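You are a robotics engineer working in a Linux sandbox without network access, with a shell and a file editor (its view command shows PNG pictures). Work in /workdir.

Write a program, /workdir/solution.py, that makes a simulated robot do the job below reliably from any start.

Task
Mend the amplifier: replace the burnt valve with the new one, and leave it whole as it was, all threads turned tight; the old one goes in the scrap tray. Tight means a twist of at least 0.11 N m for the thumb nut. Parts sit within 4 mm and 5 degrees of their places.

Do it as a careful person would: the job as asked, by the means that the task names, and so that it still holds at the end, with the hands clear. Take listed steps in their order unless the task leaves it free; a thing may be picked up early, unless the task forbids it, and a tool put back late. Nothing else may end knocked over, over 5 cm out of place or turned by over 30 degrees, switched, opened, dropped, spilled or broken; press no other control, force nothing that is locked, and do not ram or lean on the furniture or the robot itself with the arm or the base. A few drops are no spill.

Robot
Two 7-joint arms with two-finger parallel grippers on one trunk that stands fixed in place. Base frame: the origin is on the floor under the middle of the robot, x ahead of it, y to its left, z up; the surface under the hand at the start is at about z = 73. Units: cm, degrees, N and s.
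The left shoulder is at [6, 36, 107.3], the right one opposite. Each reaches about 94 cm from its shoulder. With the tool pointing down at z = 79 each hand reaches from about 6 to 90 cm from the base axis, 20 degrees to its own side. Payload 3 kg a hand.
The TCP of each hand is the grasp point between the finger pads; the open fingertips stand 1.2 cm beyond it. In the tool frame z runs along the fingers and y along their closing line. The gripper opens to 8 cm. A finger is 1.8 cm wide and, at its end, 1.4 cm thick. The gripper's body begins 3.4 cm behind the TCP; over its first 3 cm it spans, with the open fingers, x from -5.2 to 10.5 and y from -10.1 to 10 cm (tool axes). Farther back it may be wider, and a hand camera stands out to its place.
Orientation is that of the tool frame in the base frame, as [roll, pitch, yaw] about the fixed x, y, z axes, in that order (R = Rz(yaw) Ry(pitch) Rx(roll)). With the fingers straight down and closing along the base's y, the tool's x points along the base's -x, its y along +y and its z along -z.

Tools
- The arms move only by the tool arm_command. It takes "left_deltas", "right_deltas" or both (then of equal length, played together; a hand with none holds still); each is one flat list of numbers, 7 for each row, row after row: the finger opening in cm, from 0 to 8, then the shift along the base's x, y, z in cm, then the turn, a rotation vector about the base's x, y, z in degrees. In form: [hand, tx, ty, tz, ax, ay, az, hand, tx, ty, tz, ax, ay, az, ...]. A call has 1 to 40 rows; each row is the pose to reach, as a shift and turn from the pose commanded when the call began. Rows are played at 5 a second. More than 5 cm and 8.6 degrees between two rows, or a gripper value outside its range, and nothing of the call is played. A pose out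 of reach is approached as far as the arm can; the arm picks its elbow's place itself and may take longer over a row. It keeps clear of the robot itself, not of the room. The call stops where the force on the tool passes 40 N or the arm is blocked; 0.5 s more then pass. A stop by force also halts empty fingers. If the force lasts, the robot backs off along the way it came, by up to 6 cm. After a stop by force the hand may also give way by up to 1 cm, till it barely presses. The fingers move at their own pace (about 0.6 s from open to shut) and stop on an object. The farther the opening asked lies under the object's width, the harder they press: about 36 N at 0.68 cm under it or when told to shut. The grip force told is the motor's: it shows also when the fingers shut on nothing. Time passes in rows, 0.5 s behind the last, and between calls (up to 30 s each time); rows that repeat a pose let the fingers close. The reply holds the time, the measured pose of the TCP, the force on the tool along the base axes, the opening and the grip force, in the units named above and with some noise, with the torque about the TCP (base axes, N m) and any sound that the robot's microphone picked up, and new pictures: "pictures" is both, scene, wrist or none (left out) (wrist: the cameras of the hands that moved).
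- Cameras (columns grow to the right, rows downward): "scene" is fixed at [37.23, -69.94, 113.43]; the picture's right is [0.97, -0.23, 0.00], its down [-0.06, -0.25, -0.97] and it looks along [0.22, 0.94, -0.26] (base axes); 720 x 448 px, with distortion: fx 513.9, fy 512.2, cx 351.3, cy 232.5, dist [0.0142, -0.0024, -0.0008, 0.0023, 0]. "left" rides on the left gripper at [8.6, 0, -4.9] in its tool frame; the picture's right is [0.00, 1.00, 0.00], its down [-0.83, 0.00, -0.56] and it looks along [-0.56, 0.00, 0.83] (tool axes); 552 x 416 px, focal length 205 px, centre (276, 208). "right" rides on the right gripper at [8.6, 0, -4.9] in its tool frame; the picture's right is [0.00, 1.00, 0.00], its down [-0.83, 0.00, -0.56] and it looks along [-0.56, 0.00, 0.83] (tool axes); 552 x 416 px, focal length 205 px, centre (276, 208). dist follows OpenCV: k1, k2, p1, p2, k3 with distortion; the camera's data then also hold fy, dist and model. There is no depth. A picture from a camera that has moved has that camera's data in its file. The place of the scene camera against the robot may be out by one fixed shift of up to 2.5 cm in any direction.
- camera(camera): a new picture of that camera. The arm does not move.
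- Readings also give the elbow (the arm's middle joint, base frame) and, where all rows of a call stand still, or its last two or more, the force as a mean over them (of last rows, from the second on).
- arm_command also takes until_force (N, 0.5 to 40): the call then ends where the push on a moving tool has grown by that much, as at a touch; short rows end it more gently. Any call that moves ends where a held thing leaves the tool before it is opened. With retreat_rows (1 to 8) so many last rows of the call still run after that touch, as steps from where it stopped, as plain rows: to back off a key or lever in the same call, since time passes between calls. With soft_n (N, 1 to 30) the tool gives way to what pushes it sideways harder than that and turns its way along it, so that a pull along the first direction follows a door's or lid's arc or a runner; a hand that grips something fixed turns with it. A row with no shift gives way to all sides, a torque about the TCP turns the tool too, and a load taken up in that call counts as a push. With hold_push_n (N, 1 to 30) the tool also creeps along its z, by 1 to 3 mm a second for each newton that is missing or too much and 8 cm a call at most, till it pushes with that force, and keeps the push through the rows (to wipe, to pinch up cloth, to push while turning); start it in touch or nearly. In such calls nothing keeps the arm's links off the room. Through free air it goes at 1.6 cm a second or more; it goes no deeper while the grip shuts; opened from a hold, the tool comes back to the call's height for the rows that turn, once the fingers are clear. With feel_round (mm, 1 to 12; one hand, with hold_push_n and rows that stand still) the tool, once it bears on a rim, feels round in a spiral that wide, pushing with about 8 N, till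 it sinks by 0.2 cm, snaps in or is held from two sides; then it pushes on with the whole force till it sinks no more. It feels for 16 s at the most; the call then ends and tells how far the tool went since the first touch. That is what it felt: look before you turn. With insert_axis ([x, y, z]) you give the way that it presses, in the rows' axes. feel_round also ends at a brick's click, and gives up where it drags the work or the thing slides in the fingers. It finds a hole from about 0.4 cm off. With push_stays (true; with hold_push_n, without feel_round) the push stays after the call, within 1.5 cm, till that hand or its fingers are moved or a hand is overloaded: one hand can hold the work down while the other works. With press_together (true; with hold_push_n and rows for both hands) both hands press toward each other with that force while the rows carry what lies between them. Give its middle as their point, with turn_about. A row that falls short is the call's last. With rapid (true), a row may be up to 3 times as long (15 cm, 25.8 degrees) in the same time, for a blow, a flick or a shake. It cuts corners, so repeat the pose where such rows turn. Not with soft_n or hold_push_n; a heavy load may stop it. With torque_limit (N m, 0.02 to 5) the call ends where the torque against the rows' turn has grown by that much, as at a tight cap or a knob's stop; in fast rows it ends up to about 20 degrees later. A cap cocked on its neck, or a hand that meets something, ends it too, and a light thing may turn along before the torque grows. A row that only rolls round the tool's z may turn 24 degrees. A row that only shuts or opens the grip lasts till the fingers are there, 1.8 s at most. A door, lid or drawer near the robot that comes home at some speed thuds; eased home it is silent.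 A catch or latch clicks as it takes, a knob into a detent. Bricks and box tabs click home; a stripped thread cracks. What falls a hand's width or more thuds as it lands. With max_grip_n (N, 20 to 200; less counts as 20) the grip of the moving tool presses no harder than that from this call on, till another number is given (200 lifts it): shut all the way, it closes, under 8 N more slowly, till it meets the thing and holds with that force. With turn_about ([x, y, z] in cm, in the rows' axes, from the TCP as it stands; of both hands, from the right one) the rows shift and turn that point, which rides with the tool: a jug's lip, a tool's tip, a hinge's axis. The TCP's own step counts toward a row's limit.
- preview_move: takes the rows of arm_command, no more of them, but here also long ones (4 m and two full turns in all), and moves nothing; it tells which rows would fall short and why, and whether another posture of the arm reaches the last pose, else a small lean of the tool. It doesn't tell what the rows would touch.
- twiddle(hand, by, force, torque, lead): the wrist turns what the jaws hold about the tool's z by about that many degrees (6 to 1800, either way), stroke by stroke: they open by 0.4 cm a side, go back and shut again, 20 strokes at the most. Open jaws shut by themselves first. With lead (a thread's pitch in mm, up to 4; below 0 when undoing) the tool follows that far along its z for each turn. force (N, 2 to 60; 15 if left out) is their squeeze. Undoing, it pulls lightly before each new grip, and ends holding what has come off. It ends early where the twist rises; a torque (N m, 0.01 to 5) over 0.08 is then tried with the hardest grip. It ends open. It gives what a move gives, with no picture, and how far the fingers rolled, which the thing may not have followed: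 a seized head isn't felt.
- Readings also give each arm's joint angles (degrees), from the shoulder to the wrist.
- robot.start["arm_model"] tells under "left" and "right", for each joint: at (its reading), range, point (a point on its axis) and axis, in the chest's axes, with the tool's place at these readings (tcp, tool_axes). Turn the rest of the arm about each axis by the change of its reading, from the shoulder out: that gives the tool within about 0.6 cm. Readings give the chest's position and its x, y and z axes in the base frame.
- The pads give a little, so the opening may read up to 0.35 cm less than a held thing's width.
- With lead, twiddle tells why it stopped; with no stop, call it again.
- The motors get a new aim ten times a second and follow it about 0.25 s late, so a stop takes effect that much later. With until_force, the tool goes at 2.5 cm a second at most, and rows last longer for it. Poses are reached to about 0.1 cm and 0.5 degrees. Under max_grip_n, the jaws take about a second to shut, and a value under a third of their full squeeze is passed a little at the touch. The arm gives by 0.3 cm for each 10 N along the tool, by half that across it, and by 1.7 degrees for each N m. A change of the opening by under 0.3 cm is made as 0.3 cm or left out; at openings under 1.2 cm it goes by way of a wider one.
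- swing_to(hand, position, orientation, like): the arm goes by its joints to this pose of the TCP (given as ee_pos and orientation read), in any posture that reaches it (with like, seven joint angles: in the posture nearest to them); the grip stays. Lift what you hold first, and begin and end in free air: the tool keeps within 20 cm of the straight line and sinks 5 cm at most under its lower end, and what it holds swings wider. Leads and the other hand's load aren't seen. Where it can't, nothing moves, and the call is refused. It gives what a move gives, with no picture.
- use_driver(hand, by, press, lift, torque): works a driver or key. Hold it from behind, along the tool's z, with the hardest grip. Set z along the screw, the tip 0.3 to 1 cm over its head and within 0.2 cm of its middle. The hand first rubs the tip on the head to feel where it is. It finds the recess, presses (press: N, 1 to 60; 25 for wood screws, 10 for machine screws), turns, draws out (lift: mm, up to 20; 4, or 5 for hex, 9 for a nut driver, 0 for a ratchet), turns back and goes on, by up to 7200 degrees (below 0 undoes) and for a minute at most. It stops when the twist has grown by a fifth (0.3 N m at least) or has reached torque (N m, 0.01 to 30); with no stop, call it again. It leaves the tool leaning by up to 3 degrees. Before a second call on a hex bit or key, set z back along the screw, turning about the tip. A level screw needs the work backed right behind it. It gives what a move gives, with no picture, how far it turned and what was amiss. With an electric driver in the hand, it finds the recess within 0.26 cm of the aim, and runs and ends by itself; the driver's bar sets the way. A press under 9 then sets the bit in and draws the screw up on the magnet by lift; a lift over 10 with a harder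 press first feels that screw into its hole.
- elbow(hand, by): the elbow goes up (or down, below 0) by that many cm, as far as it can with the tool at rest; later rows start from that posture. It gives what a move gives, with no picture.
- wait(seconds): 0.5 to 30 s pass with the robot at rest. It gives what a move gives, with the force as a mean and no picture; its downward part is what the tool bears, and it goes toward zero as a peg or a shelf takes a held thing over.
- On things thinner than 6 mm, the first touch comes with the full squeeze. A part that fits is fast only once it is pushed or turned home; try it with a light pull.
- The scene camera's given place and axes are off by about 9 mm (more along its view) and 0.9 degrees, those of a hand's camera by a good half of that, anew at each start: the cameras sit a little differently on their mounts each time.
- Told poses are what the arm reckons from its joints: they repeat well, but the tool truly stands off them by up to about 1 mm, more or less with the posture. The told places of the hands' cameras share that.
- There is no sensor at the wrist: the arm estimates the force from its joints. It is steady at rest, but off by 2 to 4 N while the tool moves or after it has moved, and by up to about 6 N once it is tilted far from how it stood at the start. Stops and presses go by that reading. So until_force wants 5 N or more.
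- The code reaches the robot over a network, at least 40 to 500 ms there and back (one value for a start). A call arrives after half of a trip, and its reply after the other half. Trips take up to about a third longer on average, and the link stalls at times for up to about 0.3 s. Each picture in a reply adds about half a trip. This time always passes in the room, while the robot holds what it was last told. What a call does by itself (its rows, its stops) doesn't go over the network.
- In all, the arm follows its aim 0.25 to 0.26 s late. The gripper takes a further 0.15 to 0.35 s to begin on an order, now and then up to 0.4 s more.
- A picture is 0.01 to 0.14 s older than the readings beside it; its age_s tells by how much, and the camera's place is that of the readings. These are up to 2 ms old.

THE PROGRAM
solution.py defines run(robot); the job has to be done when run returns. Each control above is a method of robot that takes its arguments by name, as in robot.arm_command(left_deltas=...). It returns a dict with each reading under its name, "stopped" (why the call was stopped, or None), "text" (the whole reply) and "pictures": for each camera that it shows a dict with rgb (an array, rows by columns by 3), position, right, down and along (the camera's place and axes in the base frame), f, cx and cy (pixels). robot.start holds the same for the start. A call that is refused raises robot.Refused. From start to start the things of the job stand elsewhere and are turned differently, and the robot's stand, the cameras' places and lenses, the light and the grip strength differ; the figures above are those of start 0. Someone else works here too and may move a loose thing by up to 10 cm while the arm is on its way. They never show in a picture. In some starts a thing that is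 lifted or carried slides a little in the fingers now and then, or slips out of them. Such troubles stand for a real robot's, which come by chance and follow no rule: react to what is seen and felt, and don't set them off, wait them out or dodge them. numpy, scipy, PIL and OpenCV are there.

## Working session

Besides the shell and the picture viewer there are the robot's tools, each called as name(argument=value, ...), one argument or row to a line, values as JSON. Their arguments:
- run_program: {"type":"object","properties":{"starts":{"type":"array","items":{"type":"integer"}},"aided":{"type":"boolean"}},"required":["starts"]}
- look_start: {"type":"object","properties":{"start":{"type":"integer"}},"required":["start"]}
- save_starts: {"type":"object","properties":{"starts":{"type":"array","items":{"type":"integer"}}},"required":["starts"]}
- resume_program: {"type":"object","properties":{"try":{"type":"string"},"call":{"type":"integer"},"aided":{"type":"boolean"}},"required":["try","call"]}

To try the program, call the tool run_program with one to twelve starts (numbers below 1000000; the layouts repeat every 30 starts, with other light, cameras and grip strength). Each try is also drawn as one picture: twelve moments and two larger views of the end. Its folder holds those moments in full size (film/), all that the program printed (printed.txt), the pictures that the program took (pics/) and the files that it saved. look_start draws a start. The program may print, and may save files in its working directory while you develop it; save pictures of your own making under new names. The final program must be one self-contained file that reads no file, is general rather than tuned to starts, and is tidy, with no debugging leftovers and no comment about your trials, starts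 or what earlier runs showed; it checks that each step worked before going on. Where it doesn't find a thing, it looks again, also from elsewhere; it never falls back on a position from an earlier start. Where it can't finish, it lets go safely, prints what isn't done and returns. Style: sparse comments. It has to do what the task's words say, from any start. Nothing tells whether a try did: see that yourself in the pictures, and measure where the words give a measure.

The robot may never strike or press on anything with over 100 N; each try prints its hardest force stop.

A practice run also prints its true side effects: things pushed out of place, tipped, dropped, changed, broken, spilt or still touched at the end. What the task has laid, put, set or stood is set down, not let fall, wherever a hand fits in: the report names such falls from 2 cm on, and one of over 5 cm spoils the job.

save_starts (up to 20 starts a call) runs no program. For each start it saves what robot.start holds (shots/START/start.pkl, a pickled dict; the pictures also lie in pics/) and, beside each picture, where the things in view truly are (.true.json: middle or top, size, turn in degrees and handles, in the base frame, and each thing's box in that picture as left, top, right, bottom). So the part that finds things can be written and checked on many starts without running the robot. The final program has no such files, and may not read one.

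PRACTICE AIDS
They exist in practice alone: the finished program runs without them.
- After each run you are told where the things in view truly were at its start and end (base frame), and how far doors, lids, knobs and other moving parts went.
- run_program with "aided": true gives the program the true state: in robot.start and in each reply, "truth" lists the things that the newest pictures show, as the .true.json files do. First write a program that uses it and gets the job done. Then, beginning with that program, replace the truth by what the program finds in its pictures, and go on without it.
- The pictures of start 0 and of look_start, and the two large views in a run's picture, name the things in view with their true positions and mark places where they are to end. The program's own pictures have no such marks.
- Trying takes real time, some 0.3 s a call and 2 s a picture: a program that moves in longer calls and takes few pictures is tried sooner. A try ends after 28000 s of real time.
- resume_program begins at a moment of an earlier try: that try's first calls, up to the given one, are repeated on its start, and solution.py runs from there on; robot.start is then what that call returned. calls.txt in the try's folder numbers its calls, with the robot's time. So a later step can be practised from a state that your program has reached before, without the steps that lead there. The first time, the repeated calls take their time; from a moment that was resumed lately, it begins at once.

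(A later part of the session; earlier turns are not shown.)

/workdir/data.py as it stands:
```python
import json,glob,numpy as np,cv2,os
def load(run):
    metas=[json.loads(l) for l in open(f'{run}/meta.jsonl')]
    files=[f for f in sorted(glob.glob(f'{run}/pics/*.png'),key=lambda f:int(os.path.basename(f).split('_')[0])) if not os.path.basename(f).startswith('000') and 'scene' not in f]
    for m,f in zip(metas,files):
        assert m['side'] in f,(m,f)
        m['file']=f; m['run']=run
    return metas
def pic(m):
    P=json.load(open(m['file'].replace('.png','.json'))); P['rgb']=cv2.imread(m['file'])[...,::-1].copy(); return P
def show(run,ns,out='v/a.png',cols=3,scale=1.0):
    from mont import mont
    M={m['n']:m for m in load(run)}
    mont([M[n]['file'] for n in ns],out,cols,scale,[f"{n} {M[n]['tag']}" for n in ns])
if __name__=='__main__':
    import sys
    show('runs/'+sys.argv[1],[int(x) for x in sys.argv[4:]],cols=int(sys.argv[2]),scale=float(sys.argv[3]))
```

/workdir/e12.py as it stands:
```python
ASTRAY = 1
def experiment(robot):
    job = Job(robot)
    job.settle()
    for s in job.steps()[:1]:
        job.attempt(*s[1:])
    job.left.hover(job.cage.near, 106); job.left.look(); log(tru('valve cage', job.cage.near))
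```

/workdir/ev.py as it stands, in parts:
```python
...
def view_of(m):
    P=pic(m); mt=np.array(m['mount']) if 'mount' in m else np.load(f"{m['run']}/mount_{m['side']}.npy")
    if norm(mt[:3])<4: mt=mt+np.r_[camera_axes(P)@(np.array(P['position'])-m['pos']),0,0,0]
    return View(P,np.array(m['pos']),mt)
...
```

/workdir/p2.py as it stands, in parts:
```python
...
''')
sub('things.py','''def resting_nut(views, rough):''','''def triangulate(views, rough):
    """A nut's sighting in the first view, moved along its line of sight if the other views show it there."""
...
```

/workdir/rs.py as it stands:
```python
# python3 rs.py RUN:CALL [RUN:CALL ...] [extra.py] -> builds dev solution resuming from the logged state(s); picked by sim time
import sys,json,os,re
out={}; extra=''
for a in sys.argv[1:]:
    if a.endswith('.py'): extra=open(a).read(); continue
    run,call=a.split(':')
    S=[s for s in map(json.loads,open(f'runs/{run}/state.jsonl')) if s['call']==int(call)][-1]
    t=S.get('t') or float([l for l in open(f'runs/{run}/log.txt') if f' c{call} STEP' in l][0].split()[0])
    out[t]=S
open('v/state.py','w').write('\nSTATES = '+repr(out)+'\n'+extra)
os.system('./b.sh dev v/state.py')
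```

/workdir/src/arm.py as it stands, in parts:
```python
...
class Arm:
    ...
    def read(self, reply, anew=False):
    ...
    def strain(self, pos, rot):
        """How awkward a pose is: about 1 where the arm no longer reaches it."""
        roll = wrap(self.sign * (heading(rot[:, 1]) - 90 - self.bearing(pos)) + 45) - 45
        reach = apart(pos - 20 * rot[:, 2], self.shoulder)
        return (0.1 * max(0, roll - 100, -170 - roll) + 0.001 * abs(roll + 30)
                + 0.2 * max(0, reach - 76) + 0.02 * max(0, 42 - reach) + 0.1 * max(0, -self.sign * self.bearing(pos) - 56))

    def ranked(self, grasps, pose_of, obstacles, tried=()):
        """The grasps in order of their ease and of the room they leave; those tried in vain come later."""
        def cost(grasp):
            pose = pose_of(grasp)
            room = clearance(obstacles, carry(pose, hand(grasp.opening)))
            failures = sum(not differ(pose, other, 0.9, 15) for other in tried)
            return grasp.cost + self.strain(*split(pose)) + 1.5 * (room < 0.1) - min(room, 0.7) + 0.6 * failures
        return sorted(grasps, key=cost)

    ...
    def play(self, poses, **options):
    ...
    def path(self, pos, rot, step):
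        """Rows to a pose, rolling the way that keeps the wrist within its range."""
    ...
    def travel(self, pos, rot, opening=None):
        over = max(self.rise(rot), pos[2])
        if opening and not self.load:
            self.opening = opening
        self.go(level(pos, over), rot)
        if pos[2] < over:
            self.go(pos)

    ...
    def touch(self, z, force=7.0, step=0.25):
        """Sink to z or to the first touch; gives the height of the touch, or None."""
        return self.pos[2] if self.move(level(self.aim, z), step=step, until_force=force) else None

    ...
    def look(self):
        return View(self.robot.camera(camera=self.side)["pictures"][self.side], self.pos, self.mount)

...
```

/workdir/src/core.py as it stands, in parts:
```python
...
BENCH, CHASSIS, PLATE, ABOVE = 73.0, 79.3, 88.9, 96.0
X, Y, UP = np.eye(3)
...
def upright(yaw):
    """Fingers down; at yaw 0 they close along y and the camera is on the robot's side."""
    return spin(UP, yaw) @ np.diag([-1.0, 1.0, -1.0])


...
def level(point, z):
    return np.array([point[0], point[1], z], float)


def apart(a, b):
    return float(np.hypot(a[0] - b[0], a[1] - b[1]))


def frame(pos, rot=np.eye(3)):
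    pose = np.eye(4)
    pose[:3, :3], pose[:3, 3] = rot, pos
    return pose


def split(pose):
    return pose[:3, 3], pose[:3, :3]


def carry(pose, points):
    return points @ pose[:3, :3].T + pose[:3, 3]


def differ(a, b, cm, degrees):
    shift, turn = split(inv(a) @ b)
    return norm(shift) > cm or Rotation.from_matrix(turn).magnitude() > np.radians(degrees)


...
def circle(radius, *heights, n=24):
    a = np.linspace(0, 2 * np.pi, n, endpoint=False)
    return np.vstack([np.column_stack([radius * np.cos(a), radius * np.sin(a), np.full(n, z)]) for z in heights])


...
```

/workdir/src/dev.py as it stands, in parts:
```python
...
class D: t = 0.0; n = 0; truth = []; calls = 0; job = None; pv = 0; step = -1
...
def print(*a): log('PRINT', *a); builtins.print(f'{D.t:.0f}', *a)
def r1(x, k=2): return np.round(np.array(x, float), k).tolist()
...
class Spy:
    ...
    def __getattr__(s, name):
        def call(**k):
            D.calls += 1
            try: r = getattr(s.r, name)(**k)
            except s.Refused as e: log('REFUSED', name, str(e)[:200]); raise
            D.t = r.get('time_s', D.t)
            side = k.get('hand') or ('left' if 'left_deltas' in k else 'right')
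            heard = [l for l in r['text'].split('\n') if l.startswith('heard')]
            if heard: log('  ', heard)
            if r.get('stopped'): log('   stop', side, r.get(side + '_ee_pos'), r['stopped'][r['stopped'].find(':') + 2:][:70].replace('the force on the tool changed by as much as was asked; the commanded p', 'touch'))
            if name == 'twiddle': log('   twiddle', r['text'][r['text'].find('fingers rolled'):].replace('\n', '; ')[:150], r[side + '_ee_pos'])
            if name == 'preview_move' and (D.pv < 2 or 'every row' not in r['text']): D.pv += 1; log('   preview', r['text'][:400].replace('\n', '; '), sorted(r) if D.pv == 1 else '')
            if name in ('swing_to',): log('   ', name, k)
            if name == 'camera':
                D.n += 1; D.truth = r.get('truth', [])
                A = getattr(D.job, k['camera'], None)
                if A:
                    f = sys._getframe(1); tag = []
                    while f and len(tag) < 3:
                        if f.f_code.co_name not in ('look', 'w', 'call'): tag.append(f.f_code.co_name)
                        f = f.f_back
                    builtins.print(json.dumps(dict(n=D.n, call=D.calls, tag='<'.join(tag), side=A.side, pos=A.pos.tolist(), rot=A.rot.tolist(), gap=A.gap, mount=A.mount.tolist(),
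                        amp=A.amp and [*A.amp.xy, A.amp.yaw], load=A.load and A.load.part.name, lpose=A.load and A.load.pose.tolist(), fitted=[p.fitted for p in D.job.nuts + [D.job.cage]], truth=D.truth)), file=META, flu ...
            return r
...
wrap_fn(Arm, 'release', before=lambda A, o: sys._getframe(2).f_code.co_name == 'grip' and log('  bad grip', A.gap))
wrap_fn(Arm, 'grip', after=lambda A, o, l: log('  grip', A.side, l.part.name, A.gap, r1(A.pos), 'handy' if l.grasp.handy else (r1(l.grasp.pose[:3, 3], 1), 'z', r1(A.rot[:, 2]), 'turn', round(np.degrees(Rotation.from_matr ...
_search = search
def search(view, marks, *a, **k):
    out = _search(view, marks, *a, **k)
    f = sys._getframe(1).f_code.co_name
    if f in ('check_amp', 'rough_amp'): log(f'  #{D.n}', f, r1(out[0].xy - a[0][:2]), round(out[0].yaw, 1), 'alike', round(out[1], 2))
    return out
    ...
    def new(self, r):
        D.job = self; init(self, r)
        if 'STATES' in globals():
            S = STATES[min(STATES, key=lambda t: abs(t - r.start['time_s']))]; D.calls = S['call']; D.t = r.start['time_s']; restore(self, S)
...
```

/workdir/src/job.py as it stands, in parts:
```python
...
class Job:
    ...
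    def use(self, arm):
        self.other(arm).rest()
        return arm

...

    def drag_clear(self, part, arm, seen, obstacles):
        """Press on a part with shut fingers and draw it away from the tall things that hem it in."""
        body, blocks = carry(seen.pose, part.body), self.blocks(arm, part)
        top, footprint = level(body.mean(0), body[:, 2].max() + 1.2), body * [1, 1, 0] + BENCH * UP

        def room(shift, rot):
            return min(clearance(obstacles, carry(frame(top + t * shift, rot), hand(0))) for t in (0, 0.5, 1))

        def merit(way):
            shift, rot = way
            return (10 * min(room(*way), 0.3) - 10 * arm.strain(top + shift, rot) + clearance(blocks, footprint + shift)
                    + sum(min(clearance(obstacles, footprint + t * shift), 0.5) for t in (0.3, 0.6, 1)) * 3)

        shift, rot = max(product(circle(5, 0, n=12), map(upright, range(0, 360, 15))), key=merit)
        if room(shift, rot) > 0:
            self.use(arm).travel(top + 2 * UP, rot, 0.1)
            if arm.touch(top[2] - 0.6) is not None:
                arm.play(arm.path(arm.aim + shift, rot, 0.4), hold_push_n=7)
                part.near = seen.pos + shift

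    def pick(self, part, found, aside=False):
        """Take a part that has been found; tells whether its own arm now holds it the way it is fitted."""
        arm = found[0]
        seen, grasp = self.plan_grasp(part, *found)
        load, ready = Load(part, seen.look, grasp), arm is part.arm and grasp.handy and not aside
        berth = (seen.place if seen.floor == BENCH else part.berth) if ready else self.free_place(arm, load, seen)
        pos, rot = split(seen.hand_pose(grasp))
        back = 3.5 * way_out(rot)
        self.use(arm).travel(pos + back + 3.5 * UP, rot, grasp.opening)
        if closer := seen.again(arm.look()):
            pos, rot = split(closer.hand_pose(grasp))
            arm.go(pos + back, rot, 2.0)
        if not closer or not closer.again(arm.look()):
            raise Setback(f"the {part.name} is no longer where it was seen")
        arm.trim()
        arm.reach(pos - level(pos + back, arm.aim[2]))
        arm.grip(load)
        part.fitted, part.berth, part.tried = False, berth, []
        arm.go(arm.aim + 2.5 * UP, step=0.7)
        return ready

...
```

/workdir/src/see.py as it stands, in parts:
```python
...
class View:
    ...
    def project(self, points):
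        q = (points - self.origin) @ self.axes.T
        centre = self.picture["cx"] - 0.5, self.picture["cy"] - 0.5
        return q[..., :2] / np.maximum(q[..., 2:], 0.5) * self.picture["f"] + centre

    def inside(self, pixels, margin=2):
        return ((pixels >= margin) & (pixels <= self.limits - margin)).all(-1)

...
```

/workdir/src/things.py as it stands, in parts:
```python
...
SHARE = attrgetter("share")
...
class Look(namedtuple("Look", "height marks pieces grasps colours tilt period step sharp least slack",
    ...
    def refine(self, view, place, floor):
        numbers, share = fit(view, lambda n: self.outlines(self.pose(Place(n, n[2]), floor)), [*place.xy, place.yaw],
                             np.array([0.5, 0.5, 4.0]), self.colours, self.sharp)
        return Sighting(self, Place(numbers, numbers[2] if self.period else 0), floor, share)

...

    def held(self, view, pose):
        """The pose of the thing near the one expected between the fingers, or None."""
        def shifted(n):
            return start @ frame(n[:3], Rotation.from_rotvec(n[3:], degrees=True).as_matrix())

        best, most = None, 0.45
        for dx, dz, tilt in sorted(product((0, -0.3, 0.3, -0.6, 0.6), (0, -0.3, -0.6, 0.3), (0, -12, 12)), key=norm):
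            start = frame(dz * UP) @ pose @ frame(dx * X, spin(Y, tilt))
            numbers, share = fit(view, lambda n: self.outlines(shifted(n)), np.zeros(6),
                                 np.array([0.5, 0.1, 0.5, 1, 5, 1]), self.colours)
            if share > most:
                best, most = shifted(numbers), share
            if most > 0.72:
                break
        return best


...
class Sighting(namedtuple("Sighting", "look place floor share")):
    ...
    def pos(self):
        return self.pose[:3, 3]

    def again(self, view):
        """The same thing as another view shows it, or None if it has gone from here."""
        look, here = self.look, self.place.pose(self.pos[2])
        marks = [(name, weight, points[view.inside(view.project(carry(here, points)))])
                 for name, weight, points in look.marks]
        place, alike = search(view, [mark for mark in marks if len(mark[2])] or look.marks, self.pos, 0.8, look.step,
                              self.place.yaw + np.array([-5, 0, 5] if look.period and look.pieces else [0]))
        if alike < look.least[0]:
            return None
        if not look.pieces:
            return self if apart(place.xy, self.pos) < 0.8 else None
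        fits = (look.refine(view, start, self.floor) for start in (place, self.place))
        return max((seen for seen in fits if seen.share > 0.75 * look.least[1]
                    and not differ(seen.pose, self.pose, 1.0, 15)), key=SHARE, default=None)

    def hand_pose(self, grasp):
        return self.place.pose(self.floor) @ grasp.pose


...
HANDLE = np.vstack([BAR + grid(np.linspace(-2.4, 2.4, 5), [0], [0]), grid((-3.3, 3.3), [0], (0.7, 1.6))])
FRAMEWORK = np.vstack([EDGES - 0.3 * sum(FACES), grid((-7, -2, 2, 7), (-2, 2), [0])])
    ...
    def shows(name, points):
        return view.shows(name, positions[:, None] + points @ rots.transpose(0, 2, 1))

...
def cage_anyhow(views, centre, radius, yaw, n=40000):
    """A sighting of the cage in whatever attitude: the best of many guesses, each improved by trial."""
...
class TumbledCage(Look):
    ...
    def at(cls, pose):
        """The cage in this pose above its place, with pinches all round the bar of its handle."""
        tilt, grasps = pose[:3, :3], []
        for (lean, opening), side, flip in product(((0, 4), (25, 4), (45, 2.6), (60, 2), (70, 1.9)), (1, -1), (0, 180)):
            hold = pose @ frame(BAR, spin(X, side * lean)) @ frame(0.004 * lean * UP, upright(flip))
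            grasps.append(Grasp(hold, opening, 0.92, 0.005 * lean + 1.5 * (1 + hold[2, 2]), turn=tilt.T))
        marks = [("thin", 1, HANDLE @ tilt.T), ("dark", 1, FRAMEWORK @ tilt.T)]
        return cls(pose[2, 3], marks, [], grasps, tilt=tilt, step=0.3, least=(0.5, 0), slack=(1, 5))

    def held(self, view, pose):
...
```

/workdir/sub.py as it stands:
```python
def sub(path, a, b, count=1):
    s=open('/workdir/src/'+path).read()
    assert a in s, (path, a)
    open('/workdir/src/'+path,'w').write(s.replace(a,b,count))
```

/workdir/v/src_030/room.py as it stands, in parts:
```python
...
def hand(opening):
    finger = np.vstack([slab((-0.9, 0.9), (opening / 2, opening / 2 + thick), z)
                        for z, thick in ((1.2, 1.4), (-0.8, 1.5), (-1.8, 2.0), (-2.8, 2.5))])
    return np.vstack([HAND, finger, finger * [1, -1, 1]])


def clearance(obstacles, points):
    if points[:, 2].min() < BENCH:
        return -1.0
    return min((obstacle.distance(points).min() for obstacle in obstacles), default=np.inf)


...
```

View /workdir/runs/031_start23/film.png

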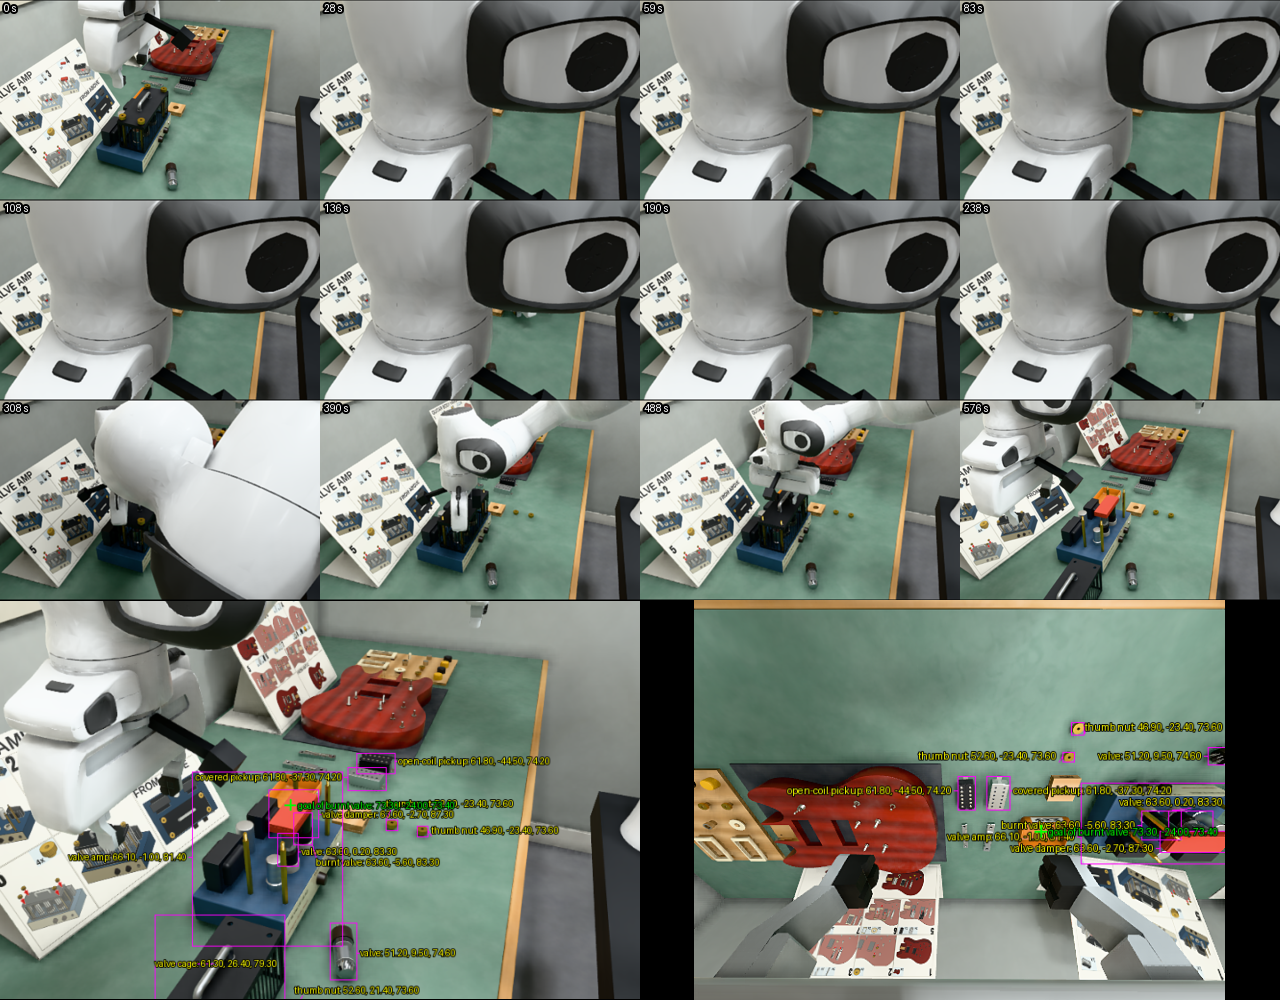

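```bash
cd /workdir && python3 - <<'E'
from sub import sub
sub('things.py','0.005 * lean + 1.5 * (1 + hold[2, 2])','0.01 * lean + 1 + hold[2, 2]')
sub('dev.py',"r['text'][:400].replace","r['text'][:130].replace")
sub('dev.py',"            if r.get('stopped')","            D.grip = r.get(side + '_gripper_force')\n            if r.get('stopped')")
sub('dev.py',"A.gap, r1(A.pos), 'handy'","A.gap, D.grip, r1(A.pos), 'handy'")
E
python3 rs.py 030_start0:187 030_start23:205 030_start24:198 030_start27:191 030_start28:213 028_start4:323 028_start5:380 e12.py
```

```text
1726 solution.py
```

resume_program(
  try="030_start24",
  call=198,
  aided=true,
)

```text
start 24: the program ran to its end; ended at 607 s after 85 calls; force stops 0; side effects: none; picture: runs/032_start24/film.png
truly, at the start (base frame, cm): valve cage middle [58.6, 4.0, 85.5], turned -90.0 degrees; valve middle [58.6, 5.2, 83.3], turned -90.0 degrees; valve middle [41.9, -6.6, 74.5], turned -178.0 degrees; thumb nut middle [55.8, 12.8, 89.5], turned -90.0 degrees; thumb nut middle [61.4, 12.8, 89.5], turned -90.0 degrees; thumb nut middle [55.8, -4.8, 89.5], turned -90.0 degrees; thumb nut middle [61.4, -4.8, 89.5], turned -90.0 degrees; burnt valve middle [58.6, -0.6, 83.3], turned -90.0 degrees; scrap top [68.3, -19.0, 73.4], turned -90.0 degrees; covered pickup middle [56.8, -32.3, 74.2], turned -94.0 degrees; valve amp middle [61.2, 4.0, 81.4], turned -90.0 degrees; valve holder middle [55.3, -17.5, 73.9], turned -90.0 degrees; open-coil pickup middle [56.8, -39.5, 74.2], turned -87.0 degrees; scrap tray middle [68.3, -19.0, 74.6], turned -90.0 degrees
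truly, at the end (base frame, cm): valve damper middle [58.6, 2.3, 87.3], turned -90.0 degrees; valve cage middle [57.5, 32.9, 79.3], turned -91.0 degrees; valve middle [58.6, 5.2, 83.3], turned -90.0 degrees; valve middle [41.9, -6.6, 74.5], turned -178.0 degrees; thumb nut middle [41.9, -18.5, 73.6], turned -79.0 degrees; thumb nut middle [47.5, -18.5, 73.6], turned -76.0 degrees; burnt valve middle [58.6, -0.6, 83.3], turned -90.0 degrees; scrap top [68.3, -19.0, 73.4], turned -90.0 degrees; open-coil pickup middle [56.8, -39.5, 74.2], turned -87.0 degrees; jack box middle [59.7, 49.8, 73.9], turned -87.0 degrees; saddle box middle [52.1, 50.0, 73.8], turned -94.0 degrees; covered pickup middle [56.8, -32.3, 74.2], turned -94.0 degrees; valve amp middle [61.1, 4.0, 81.4], turned -90.0 degrees; pin box middle [59.9, 59.2, 73.8], turned -96.0 degrees; leaflet middle [88.4, 9.5, 86.3], turned -93.0 degrees; pick tin middle [52.3, 59.5, 73.8], turned -85.0 degrees
truly, parts that move: brown parts box right side turns from 90 (shut) to 0 (open) degrees: 0 at the start, 0 to 0 on the way, 0 at the end; brown parts box right back ear turns from 90 (shut) to 0 (open) degrees: 0 at the start, 0 to 0 on the way, 0 at the end
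498 Setback: the valve cage is no longer where it was seen
526 Setback: the valve cage is no longer where it was seen
554 Setback: the valve cage is no longer where it was seen
```

resume_program(
  try="028_start4",
  call=323,
  aided=true,
)

```text
start 4: the program ran to its end; ended at 1017 s after 110 calls; force stops 0; side effects: none; picture: runs/033_start4/film.png
truly, at the start (base frame, cm): valve cage middle [58.6, 9.0, 85.5], turned -90.0 degrees; valve middle [58.6, 10.2, 83.3], turned -90.0 degrees; valve middle [38.7, -13.5, 74.6], turned -3.0 degrees; thumb nut middle [55.8, 17.8, 89.5], turned -90.0 degrees; thumb nut middle [61.4, 17.8, 89.5], turned -90.0 degrees; thumb nut middle [55.8, 0.2, 89.5], turned -90.0 degrees; thumb nut middle [61.4, 0.2, 89.5], turned -90.0 degrees; burnt valve middle [58.6, 4.4, 83.3], turned -90.0 degrees; scrap top [68.3, -14.0, 73.4], turned -90.0 degrees; valve holder middle [55.3, -12.5, 73.9], turned -90.0 degrees; covered pickup middle [56.8, -27.3, 74.2], turned -94.0 degrees; scrap tray middle [68.3, -14.0, 74.6], turned -90.0 degrees; tailpiece middle [71.3, -28.0, 73.7], turned -93.0 degrees; open-coil pickup middle [56.8, -34.5, 74.2], turned -87.0 degrees; guitar bridge middle [70.8, -34.5, 73.6], turned -86.0 degrees
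truly, at the end (base frame, cm): valve damper middle [58.6, 7.3, 87.3], turned -90.0 degrees; valve cage middle [72.0, 60.9, 77.0], turned -113.0 degrees; valve middle [58.6, 4.4, 83.3], turned 180.0 degrees; thumb nut middle [42.6, 1.6, 73.6], turned 109.0 degrees; burnt valve middle [68.1, -13.9, 74.9], turned 0.0 degrees; scrap top [68.3, -14.0, 73.4], turned -90.0 degrees; leaflet middle [92.6, 76.0, 86.3], turned -90.0 degrees; open-coil pickup middle [56.8, -34.5, 74.2], turned -87.0 degrees; brown parts box right lid wing middle [63.4, 75.0, 73.1], turned to 0.0 degrees (shut 90.0, open 0.0); covered pickup middle [56.8, -27.3, 74.2], turned -94.0 degrees; brown parts box lid flap middle [71.5, 85.0, 73.1], turned to 0.0 degrees (shut 90.0, open 0.0); guitar body middle [65.7, -63.0, 77.0], turned -90.0 degrees; brown parts box lid middle [63.1, 85.0, 73.1], turned to -0.0 degrees (shut 90.0, open 0.0); guitar bridge middle [70.8, -34.5, 73.6], turned -86.0 degrees
truly, parts that move: brown parts box right side turns from 90 (shut) to 0 (open) degrees: 0 at the start, 0 to 0 on the way, 0 at the end; brown parts box right back ear turns from 90 (shut) to 0 (open) degrees: 0 at the start, 0 to 0 on the way, 0 at the end; brown parts box right front ear turns from 90 (shut) to 0 (open) degrees: -0 at the start, -0 to -0 on the way, -0 at the end; brown parts box right lid wing turns from 90 (shut) to 0 (open) degrees: 0 at the start, 0 to 0 on the way, 0 at the end; brown parts box lid turns from 90 (shut) to 0 (open) degrees: -0 at the start, -0 to -0 on the way, -0 at the end; brown parts box lid flap turns from 90 (shut) to 0 (open) degrees: 0 at the start, 0 to 0 on the way, 0 at the end; brown parts box left lid wing turns from 90 (shut) to 0 (open) degrees: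 0 at the start, 0 to 0 on the way, 0 at the end
797 Setback: the valve cage lay where no hand could grasp it
831 Setback: the valve cage lay where no hand could grasp it
868 Setback: the valve cage lay where no hand could grasp it
904 Setback: the valve cage lay where no hand could grasp it
940 Setback: the valve cage lay where no hand could grasp it
977 Setback: the valve cage lay where no hand could grasp it
1013 Setback: the valve cage lay where no hand could grasp it
```

```bash
cd /workdir; cut -c1-200 runs/032_start24/log.txt | grep -v preview;  cut -c1-200 runs/033_start4/log.txt | head -12; python3 data.py 032_start24 4 0.75 5 6 10 11 22 23 24 25 2>&1 | tail -1; cp v/a.png v/b.png;  python3 data.py 033_start4 3 1 4 5 6
```

```text
   479 c201 STEP 6 valve cage
   490 c207   #3 fallen left ? [58.8, 22.24, 87.02] yaw -88.4 share 0.83 tilt [0.02, 0.58, 0.81]
   494 c211   #4 berth [57.6, 33.0] -90.0
   498 c214   #5 again none
   498 c214 PRINT Setback: the valve cage is no longer where it was seen
   517 c224   #8 fallen left ? [58.72, 22.25, 86.88] yaw -88.1 share 0.81 tilt [-0.01, 0.59, 0.81]
   522 c228   #9 berth [57.6, 33.0] -90.0
   526 c231   #10 again none
   526 c231 PRINT Setback: the valve cage is no longer where it was seen
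   545 c241   #13 fallen left ? [58.73, 22.27, 86.81] yaw -87.9 share 0.82 tilt [-0.01, 0.59, 0.81]
   549 c245   #14 berth [57.6, 33.0] -90.0
   554 c248   #15 again none
   554 c248 PRINT Setback: the valve cage is no longer where it was seen
   573 c258   #18 fallen left ? [58.81, 22.28, 86.8] yaw -88.2 share 0.82 tilt [0.0, 0.6, 0.8]
   577 c262   #19 berth [57.6, 33.0] -90.0
   582 c265   #20 again ? [58.81, 22.28, 86.8] yaw -88.2 share 0.82
   583 c267   #21 again ? [58.81, 22.28, 86.8] yaw -88.2 share 0.82
   587 c269   grip left valve cage 0.95 36.5 [58.91, 23.82, 88.84] ([-1.5, 0.1, 15.9], 'z', [-0.43, -0.54, -0.72], 'turn', 37)
   590 c272   swing [-0.0, -0.0, -0.0] up [0.01, 0.59, 0.81] [0.62]
   590 c272   #22 hold  pose [-0.0, -1.06, 2.37] 0.0 now ([0.0, -1.06, 2.37], 0.0)
   598 c276    stop left [57.7, 33.04, 85.39] touch
   605 c281   #23 find left CAGE [57.42, 32.82, 82.7] yaw -90.6 share 0.94
   606 c283 None
   606 c283 END cpu 11
   756 c326 STEP 11 valve cage
   784 c338   #6 fallen left ? [73.53, 38.76, 77.04] yaw -84.0 share 0.85 | err [3.33, 0.46] z 77.0 yaw -84.0 tilt 90 tilt [0.99, 0.1, 0.02]
   794 c341    stop left [65.31, 37.95, 82.21] touch
   797 c342   dragged valve cage [65.29, 42.77, 82.22] [73.53, 43.76, 77.04]
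   797 c342 PRINT Setback: the valve cage lay where no hand could grasp it
   819 c352   #9 fallen left ? [73.53, 41.46, 77.15] yaw -87.6 share 0.83 | err [3.33, 0.16] z 77.0 yaw -87.0 tilt 90 tilt [1.0, 0.04, 0.03]
   828 c355    stop left [65.21, 41.2, 82.23] touch
   831 c356   dragged valve cage [65.31, 46.07, 82.23] [73.53, 46.46, 77.15]
   831 c356 PRINT Setback: the valve cage lay where no hand could grasp it
   839 c359    resid left [-0.1, 0.13, -0.36] [0.2, -0.3, 0.0] [65.0, 46.0, 96.0] q7 -23.2
   843 c361    resid left [-0.1, 0.18, -0.38] [-0.3, 0.0, -0.1] [75.0, 49.0, 106.0] q7 -117.6
   854 c367   #12 fallen left ? [73.37, 44.66, 77.08] yaw -92.8 share 0.81 | err [3.27, -0.14] z 77.0 yaw -93.0 tilt 90 tilt [1.0, -0.05, 0.02]
KeyError: 25
```

View /workdir/v/b.png

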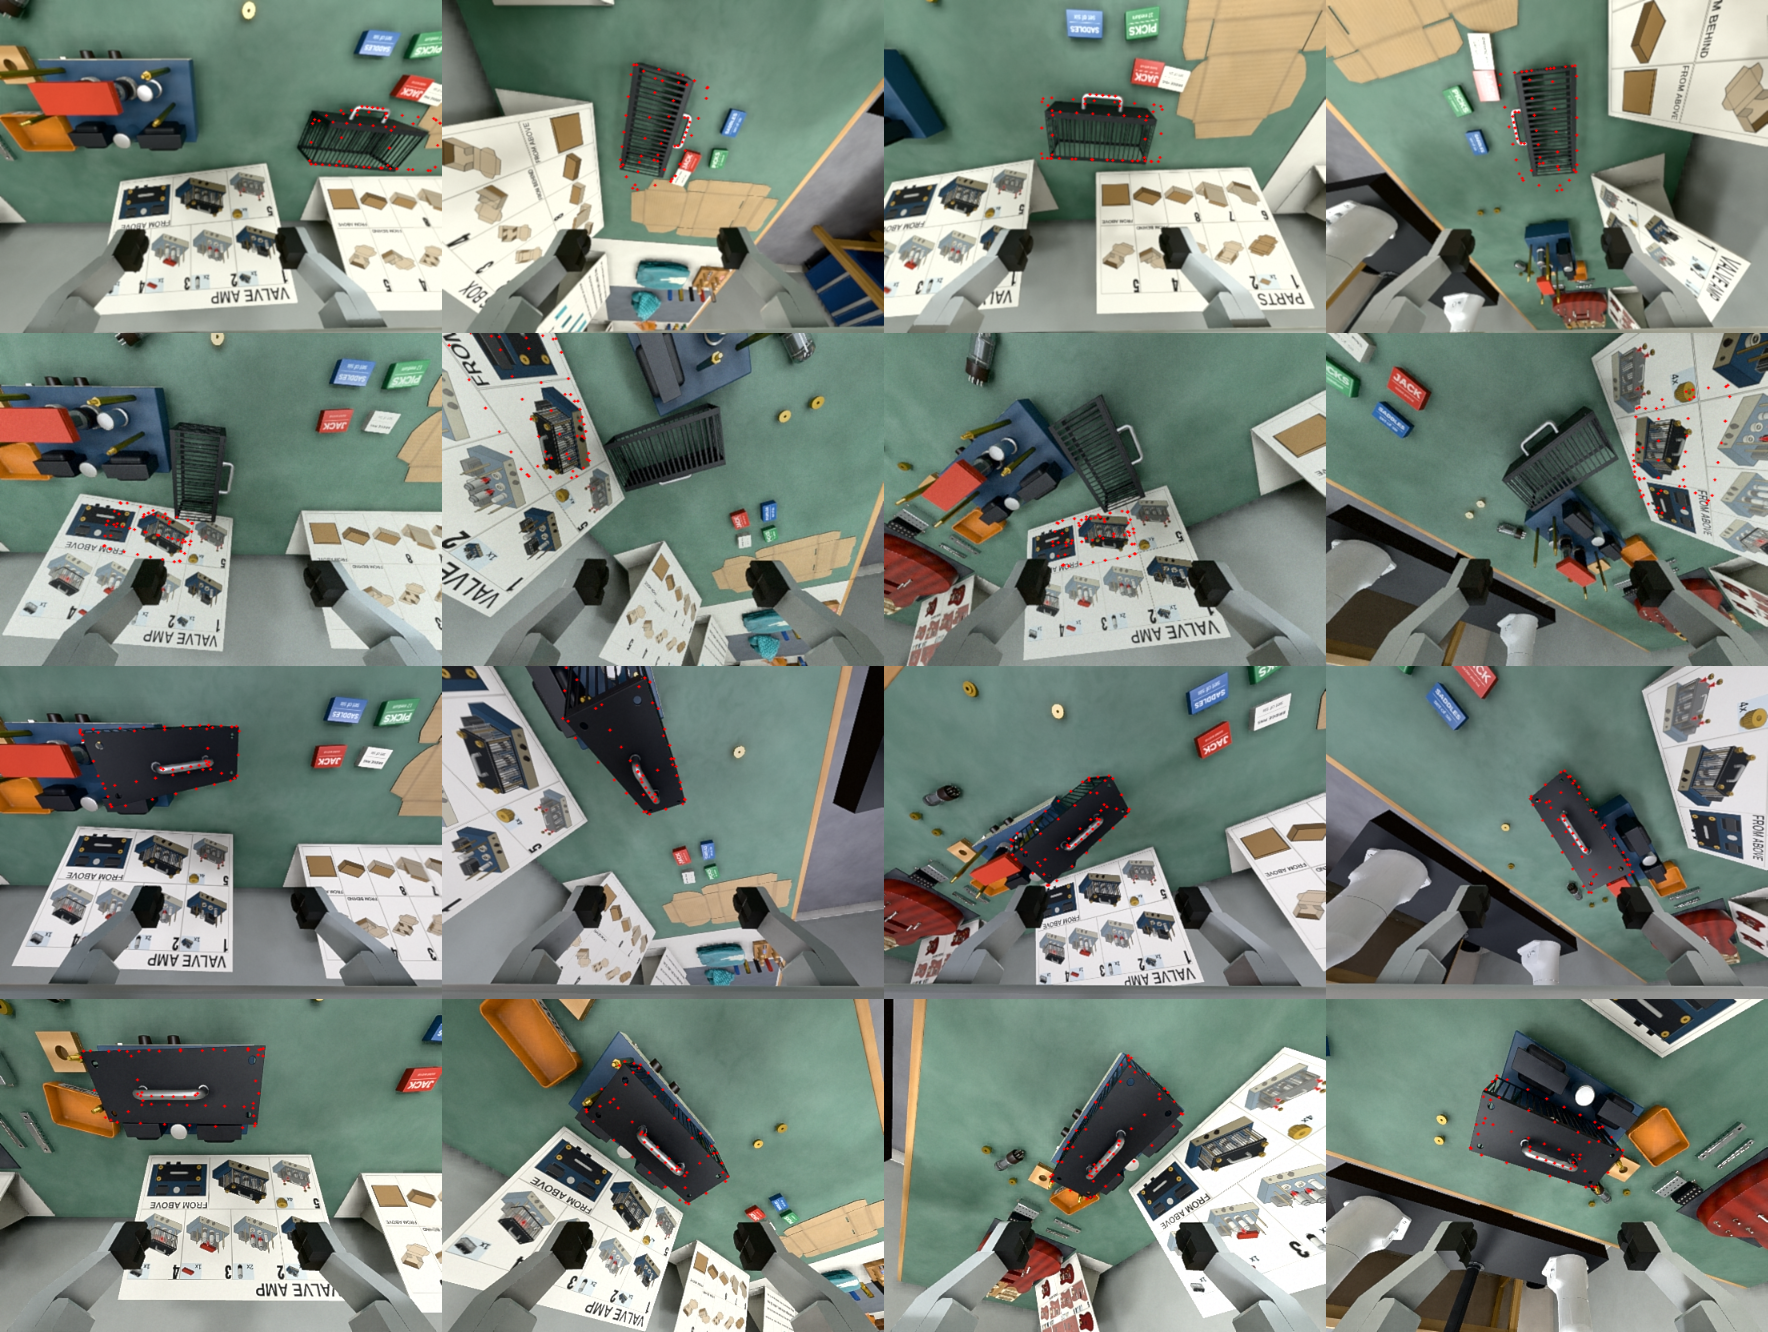

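View /workdir/v/a.png

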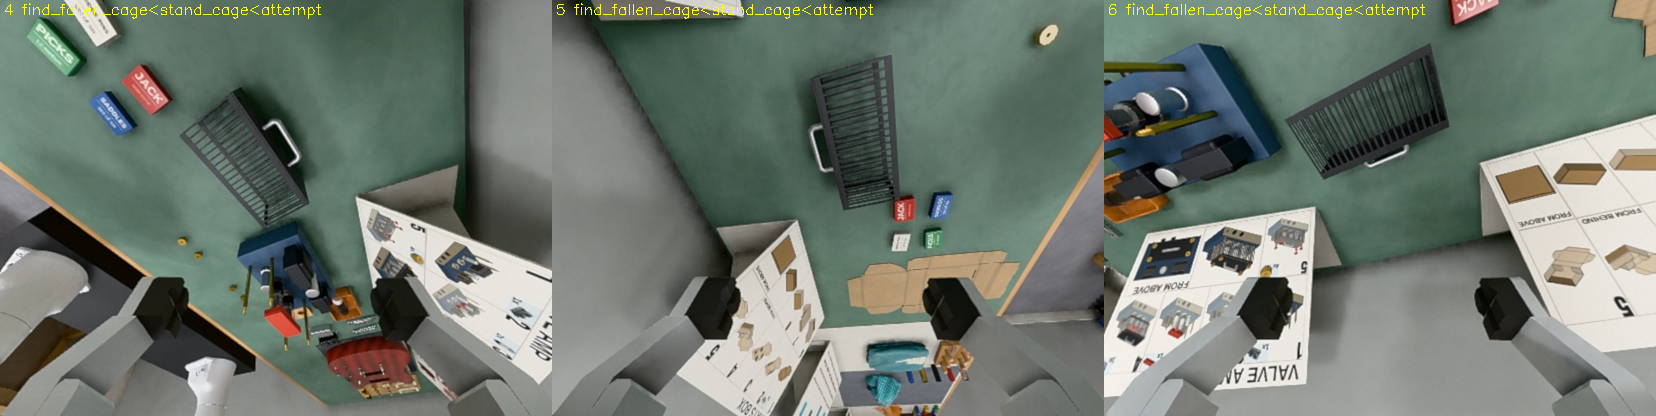

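```bash
cd /workdir && python3 - <<'E'
from sub import sub
import re
s=open('/workdir/src/job.py').read()
a=s.index('    def drag_clear'); b=s.index('    def pick(')
s=s[:a]+'''    def drag_clear(self, part, arm, seen, obstacles):
        """Press on a part with shut fingers and draw it to where it can be grasped."""
        body = carry(seen.pose, part.body)
        top = level((body.min(0) + body.max(0)) / 2, body[:, 2].max() + 1.2)

        def least_room(points, shift):
            return min(clearance(obstacles, points + share * shift) for share in (0.25, 0.5, 0.75, 1))

        def toil(shift):
            effort = min(arm.effort(grasp, frame(shift) @ seen.hand_pose(grasp), obstacles) for grasp in seen.look.grasps)
            return effort + 0.02 * norm(shift) - 2 * min(least_room(body * [1, 1, 0] + BENCH * UP, shift), 0.6)

        shift = min((shift for far in (4, 8, 12) for shift in circle(far, 0, n=12) if (top + shift)[0] > 39), key=toil)
        rooms = {yaw: least_room(carry(frame(top, upright(yaw)), hand(0)), shift) for yaw in range(0, 360, 15)}
        yaw = max(rooms, key=lambda yaw: min(rooms[yaw], 1) - arm.strain(top, upright(yaw)))
        self.use(arm).travel(top + 2 * UP, upright(yaw), 0.1)
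        if arm.touch(top[2] - 0.6) is not None:
            arm.play(arm.path(arm.aim + shift, arm.aim_rot, 0.4), hold_push_n=7)
            part.near = seen.pos + shift

'''+s[b:]
open('/workdir/src/job.py','w').write(s)
sub('arm.py','''    def ranked(self, grasps, pose_of, obstacles, tried=()):
        """The grasps in order of their ease and of the room they leave; those tried in vain come later."""
        def cost(grasp):
            pose = pose_of(grasp)
            room = clearance(obstacles, carry(pose, hand(grasp.opening)))
            failures = sum(not differ(pose, other, 0.9, 15) for other in tried)
            return grasp.cost + self.strain(*split(pose)) + 1.5 * (room < 0.1) - min(room, 0.7) + 0.6 * failures
''','''    def effort(self, grasp, pose, obstacles):
        room = clearance(obstacles, carry(pose, hand(grasp.opening)))
        return grasp.cost + self.strain(*split(pose)) + 1.5 * (room < 0.1) - min(room, 0.7)

    def ranked(self, grasps, pose_of, obstacles, tried=()):
        """The grasps in order of their ease and of the room they leave; those tried in vain come later."""
        def cost(grasp):
            pose = pose_of(grasp)
            return self.effort(grasp, pose, obstacles) + 0.6 * sum(not differ(pose, other, 0.9, 15) for other in tried)

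''')
E
cat > t40.py <<'E'
from ev import *
M={m['n']:m for m in load('runs/032_start24')}
V=[view_of(M[n]) for n in (1,2,3)]
seen=cage_anyhow(V,np.array([58,24,0.]),24,-90); print(seen.pos,seen.share)
for n in (5,10,15,20,21):
    v=view_of(M[n]); H=carry(seen.pose,HANDLE); F=carry(seen.pose,FRAMEWORK); F=F[v.inside(v.project(F))]
    print(n,[round(float(x.mean()),2) for x in (v.shows('thin',H),v.shows('light',H),v.shows('grey',H),v.shows('dark',F))])
E
python3 t40.py; python3 data.py 032_start24 4 0.75 5 10 20 21
```

```text
[58.80436766 22.22524004 87.0034375 ] 0.8339060925775105
5 [1.0, 0.88, 1.0, 0.72]
10 [0.88, 0.74, 0.93, 0.83]
15 [0.59, 0.86, 1.0, 0.48]
20 [0.89, 0.77, 0.9, 0.83]
21 [0.82, 0.66, 0.89, 0.86]
```

View /workdir/v/a.png

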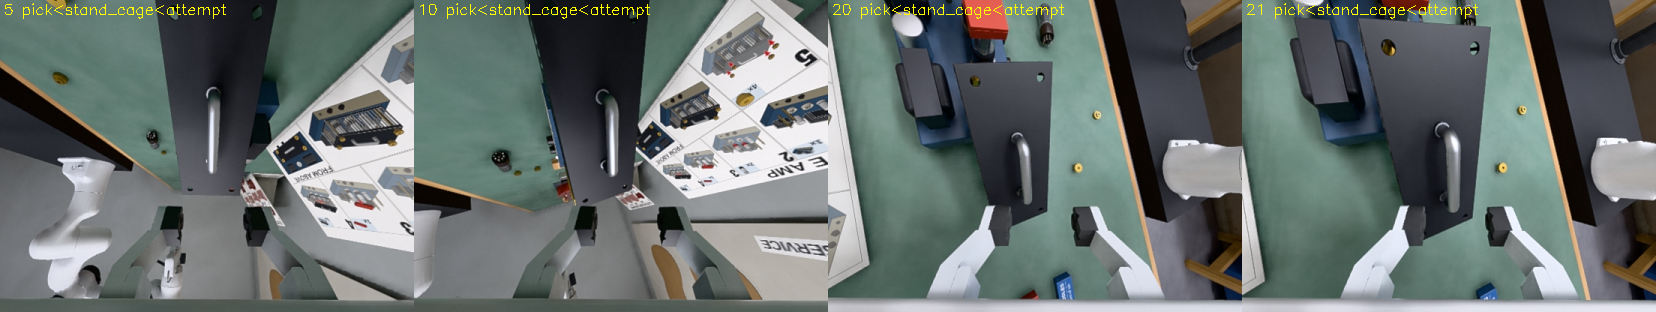

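```bash
cd /workdir && python3 - <<'E'
from sub import sub
s=open('/workdir/src/things.py').read()
a=s.index('    def again(self, view):'); b=s.index('    def hand_pose(')
s=s[:a]+'''    def again(self, view):
        """The same thing as another view shows it, or None if it has gone from here."""
        return self.look.again(view, self)

'''+s[b:]
open('/workdir/src/things.py','w').write(s)
sub('things.py','''    def held(self, view, pose):
        """The pose of the thing near''','''    def again(self, view, seen):
        here = seen.place.pose(seen.pos[2])
        marks = [(name, weight, points[view.inside(view.project(carry(here, points)))])
                 for name, weight, points in self.marks]
        place, alike = search(view, [mark for mark in marks if len(mark[2])] or self.marks, seen.pos, 0.8, self.step,
                              seen.place.yaw + np.array([-5, 0, 5] if self.period and self.pieces else [0]))
        if alike < self.least[0]:
            return None
        if not self.pieces:
            return seen if apart(place.xy, seen.pos) < 0.8 else None
        fits = (self.refine(view, start, seen.floor) for start in (place, seen.place))
        return max((new for new in fits if new.share > 0.75 * self.least[1] and not differ(new.pose, seen.pose, 1.0, 15)),
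                   key=SHARE, default=None)

    def held(self, view, pose):
        """The pose of the thing near''')
sub('things.py','''        marks = [("thin", 1, HANDLE @ tilt.T), ("dark", 1, FRAMEWORK @ tilt.T)]
        return cls(pose[2, 3], marks, [], grasps, tilt=tilt, step=0.3, least=(0.5, 0), slack=(1, 5))
''','''        return cls(pose[2, 3], [], [], grasps, tilt=tilt, slack=(1, 5))

    def again(self, view, seen):
        return seen if view.shows("thin", carry(seen.pose, HANDLE)).mean() > 0.3 else None
''')
E
python3 rs.py 030_start0:187 030_start23:205 030_start24:198 030_start27:191 030_start28:213 028_start4:323 028_start5:380 e12.py
```

```text
1734 solution.py
```

resume_program(
  try="028_start4",
  call=323,
  aided=true,
)

```text
start 4: the program ran to its end; ended at 975 s after 116 calls; force stops 0; side effects: none; picture: runs/034_start4/film.png
truly, at the start (base frame, cm): valve cage middle [58.6, 9.0, 85.5], turned -90.0 degrees; valve middle [58.6, 10.2, 83.3], turned -90.0 degrees; valve middle [38.7, -13.5, 74.6], turned -3.0 degrees; thumb nut middle [55.8, 17.8, 89.5], turned -90.0 degrees; thumb nut middle [61.4, 17.8, 89.5], turned -90.0 degrees; thumb nut middle [55.8, 0.2, 89.5], turned -90.0 degrees; thumb nut middle [61.4, 0.2, 89.5], turned -90.0 degrees; burnt valve middle [58.6, 4.4, 83.3], turned -90.0 degrees; scrap top [68.3, -14.0, 73.4], turned -90.0 degrees; valve holder middle [55.3, -12.5, 73.9], turned -90.0 degrees; covered pickup middle [56.8, -27.3, 74.2], turned -94.0 degrees; scrap tray middle [68.3, -14.0, 74.6], turned -90.0 degrees; tailpiece middle [71.3, -28.0, 73.7], turned -93.0 degrees; open-coil pickup middle [56.8, -34.5, 74.2], turned -87.0 degrees; guitar bridge middle [70.8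, -34.5, 73.6], turned -86.0 degrees
truly, at the end (base frame, cm): valve cage middle [58.6, 8.9, 85.5], turned -90.0 degrees; valve middle [58.6, 10.2, 83.3], turned -90.0 degrees; valve middle [58.6, 4.4, 83.3], turned 180.0 degrees; thumb nut middle [42.6, 1.6, 73.6], turned 109.0 degrees; thumb nut middle [42.6, 7.2, 73.6], turned 106.0 degrees; burnt valve middle [68.1, -13.9, 74.9], turned 0.0 degrees; scrap top [68.3, -14.0, 73.4], turned -90.0 degrees; jack box middle [59.7, 54.8, 73.9], turned -87.0 degrees; open-coil pickup middle [56.8, -34.5, 74.2], turned -87.0 degrees; saddle box middle [52.1, 55.0, 73.8], turned -94.0 degrees; covered pickup middle [56.8, -27.3, 74.2], turned -94.0 degrees; valve amp middle [61.1, 9.0, 81.4], turned -90.0 degrees; guitar body middle [65.7, -63.0, 77.0], turned -90.0 degrees; pin box middle [59.9, 64.2, 73.8], turned -96.0 degrees; pick tin middle [52.3, 64.5, 73.8], turned -85.0 degrees; guitar bridge middle [70.8, -34.5, 73.6], turned -86.0 degrees
truly, parts that move: brown parts box right lid wing turns from 90 (shut) to 0 (open) degrees: 0 at the start, 0 to 0 on the way, 0 at the end; brown parts box lid flap turns from 90 (shut) to 0 (open) degrees: 0 at the start, 0 to 0 on the way, 0 at the end; brown parts box lid turns from 90 (shut) to 0 (open) degrees: -0 at the start, -0 to -0 on the way, -0 at the end; brown parts box right back ear turns from 90 (shut) to 0 (open) degrees: 0 at the start, 0 to 0 on the way, 0 at the end
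798 Setback: the valve cage lay where no hand could grasp it
837 Setback: the valve cage lay where no hand could grasp it
874 Setback: the valve cage lay where no hand could grasp it
```

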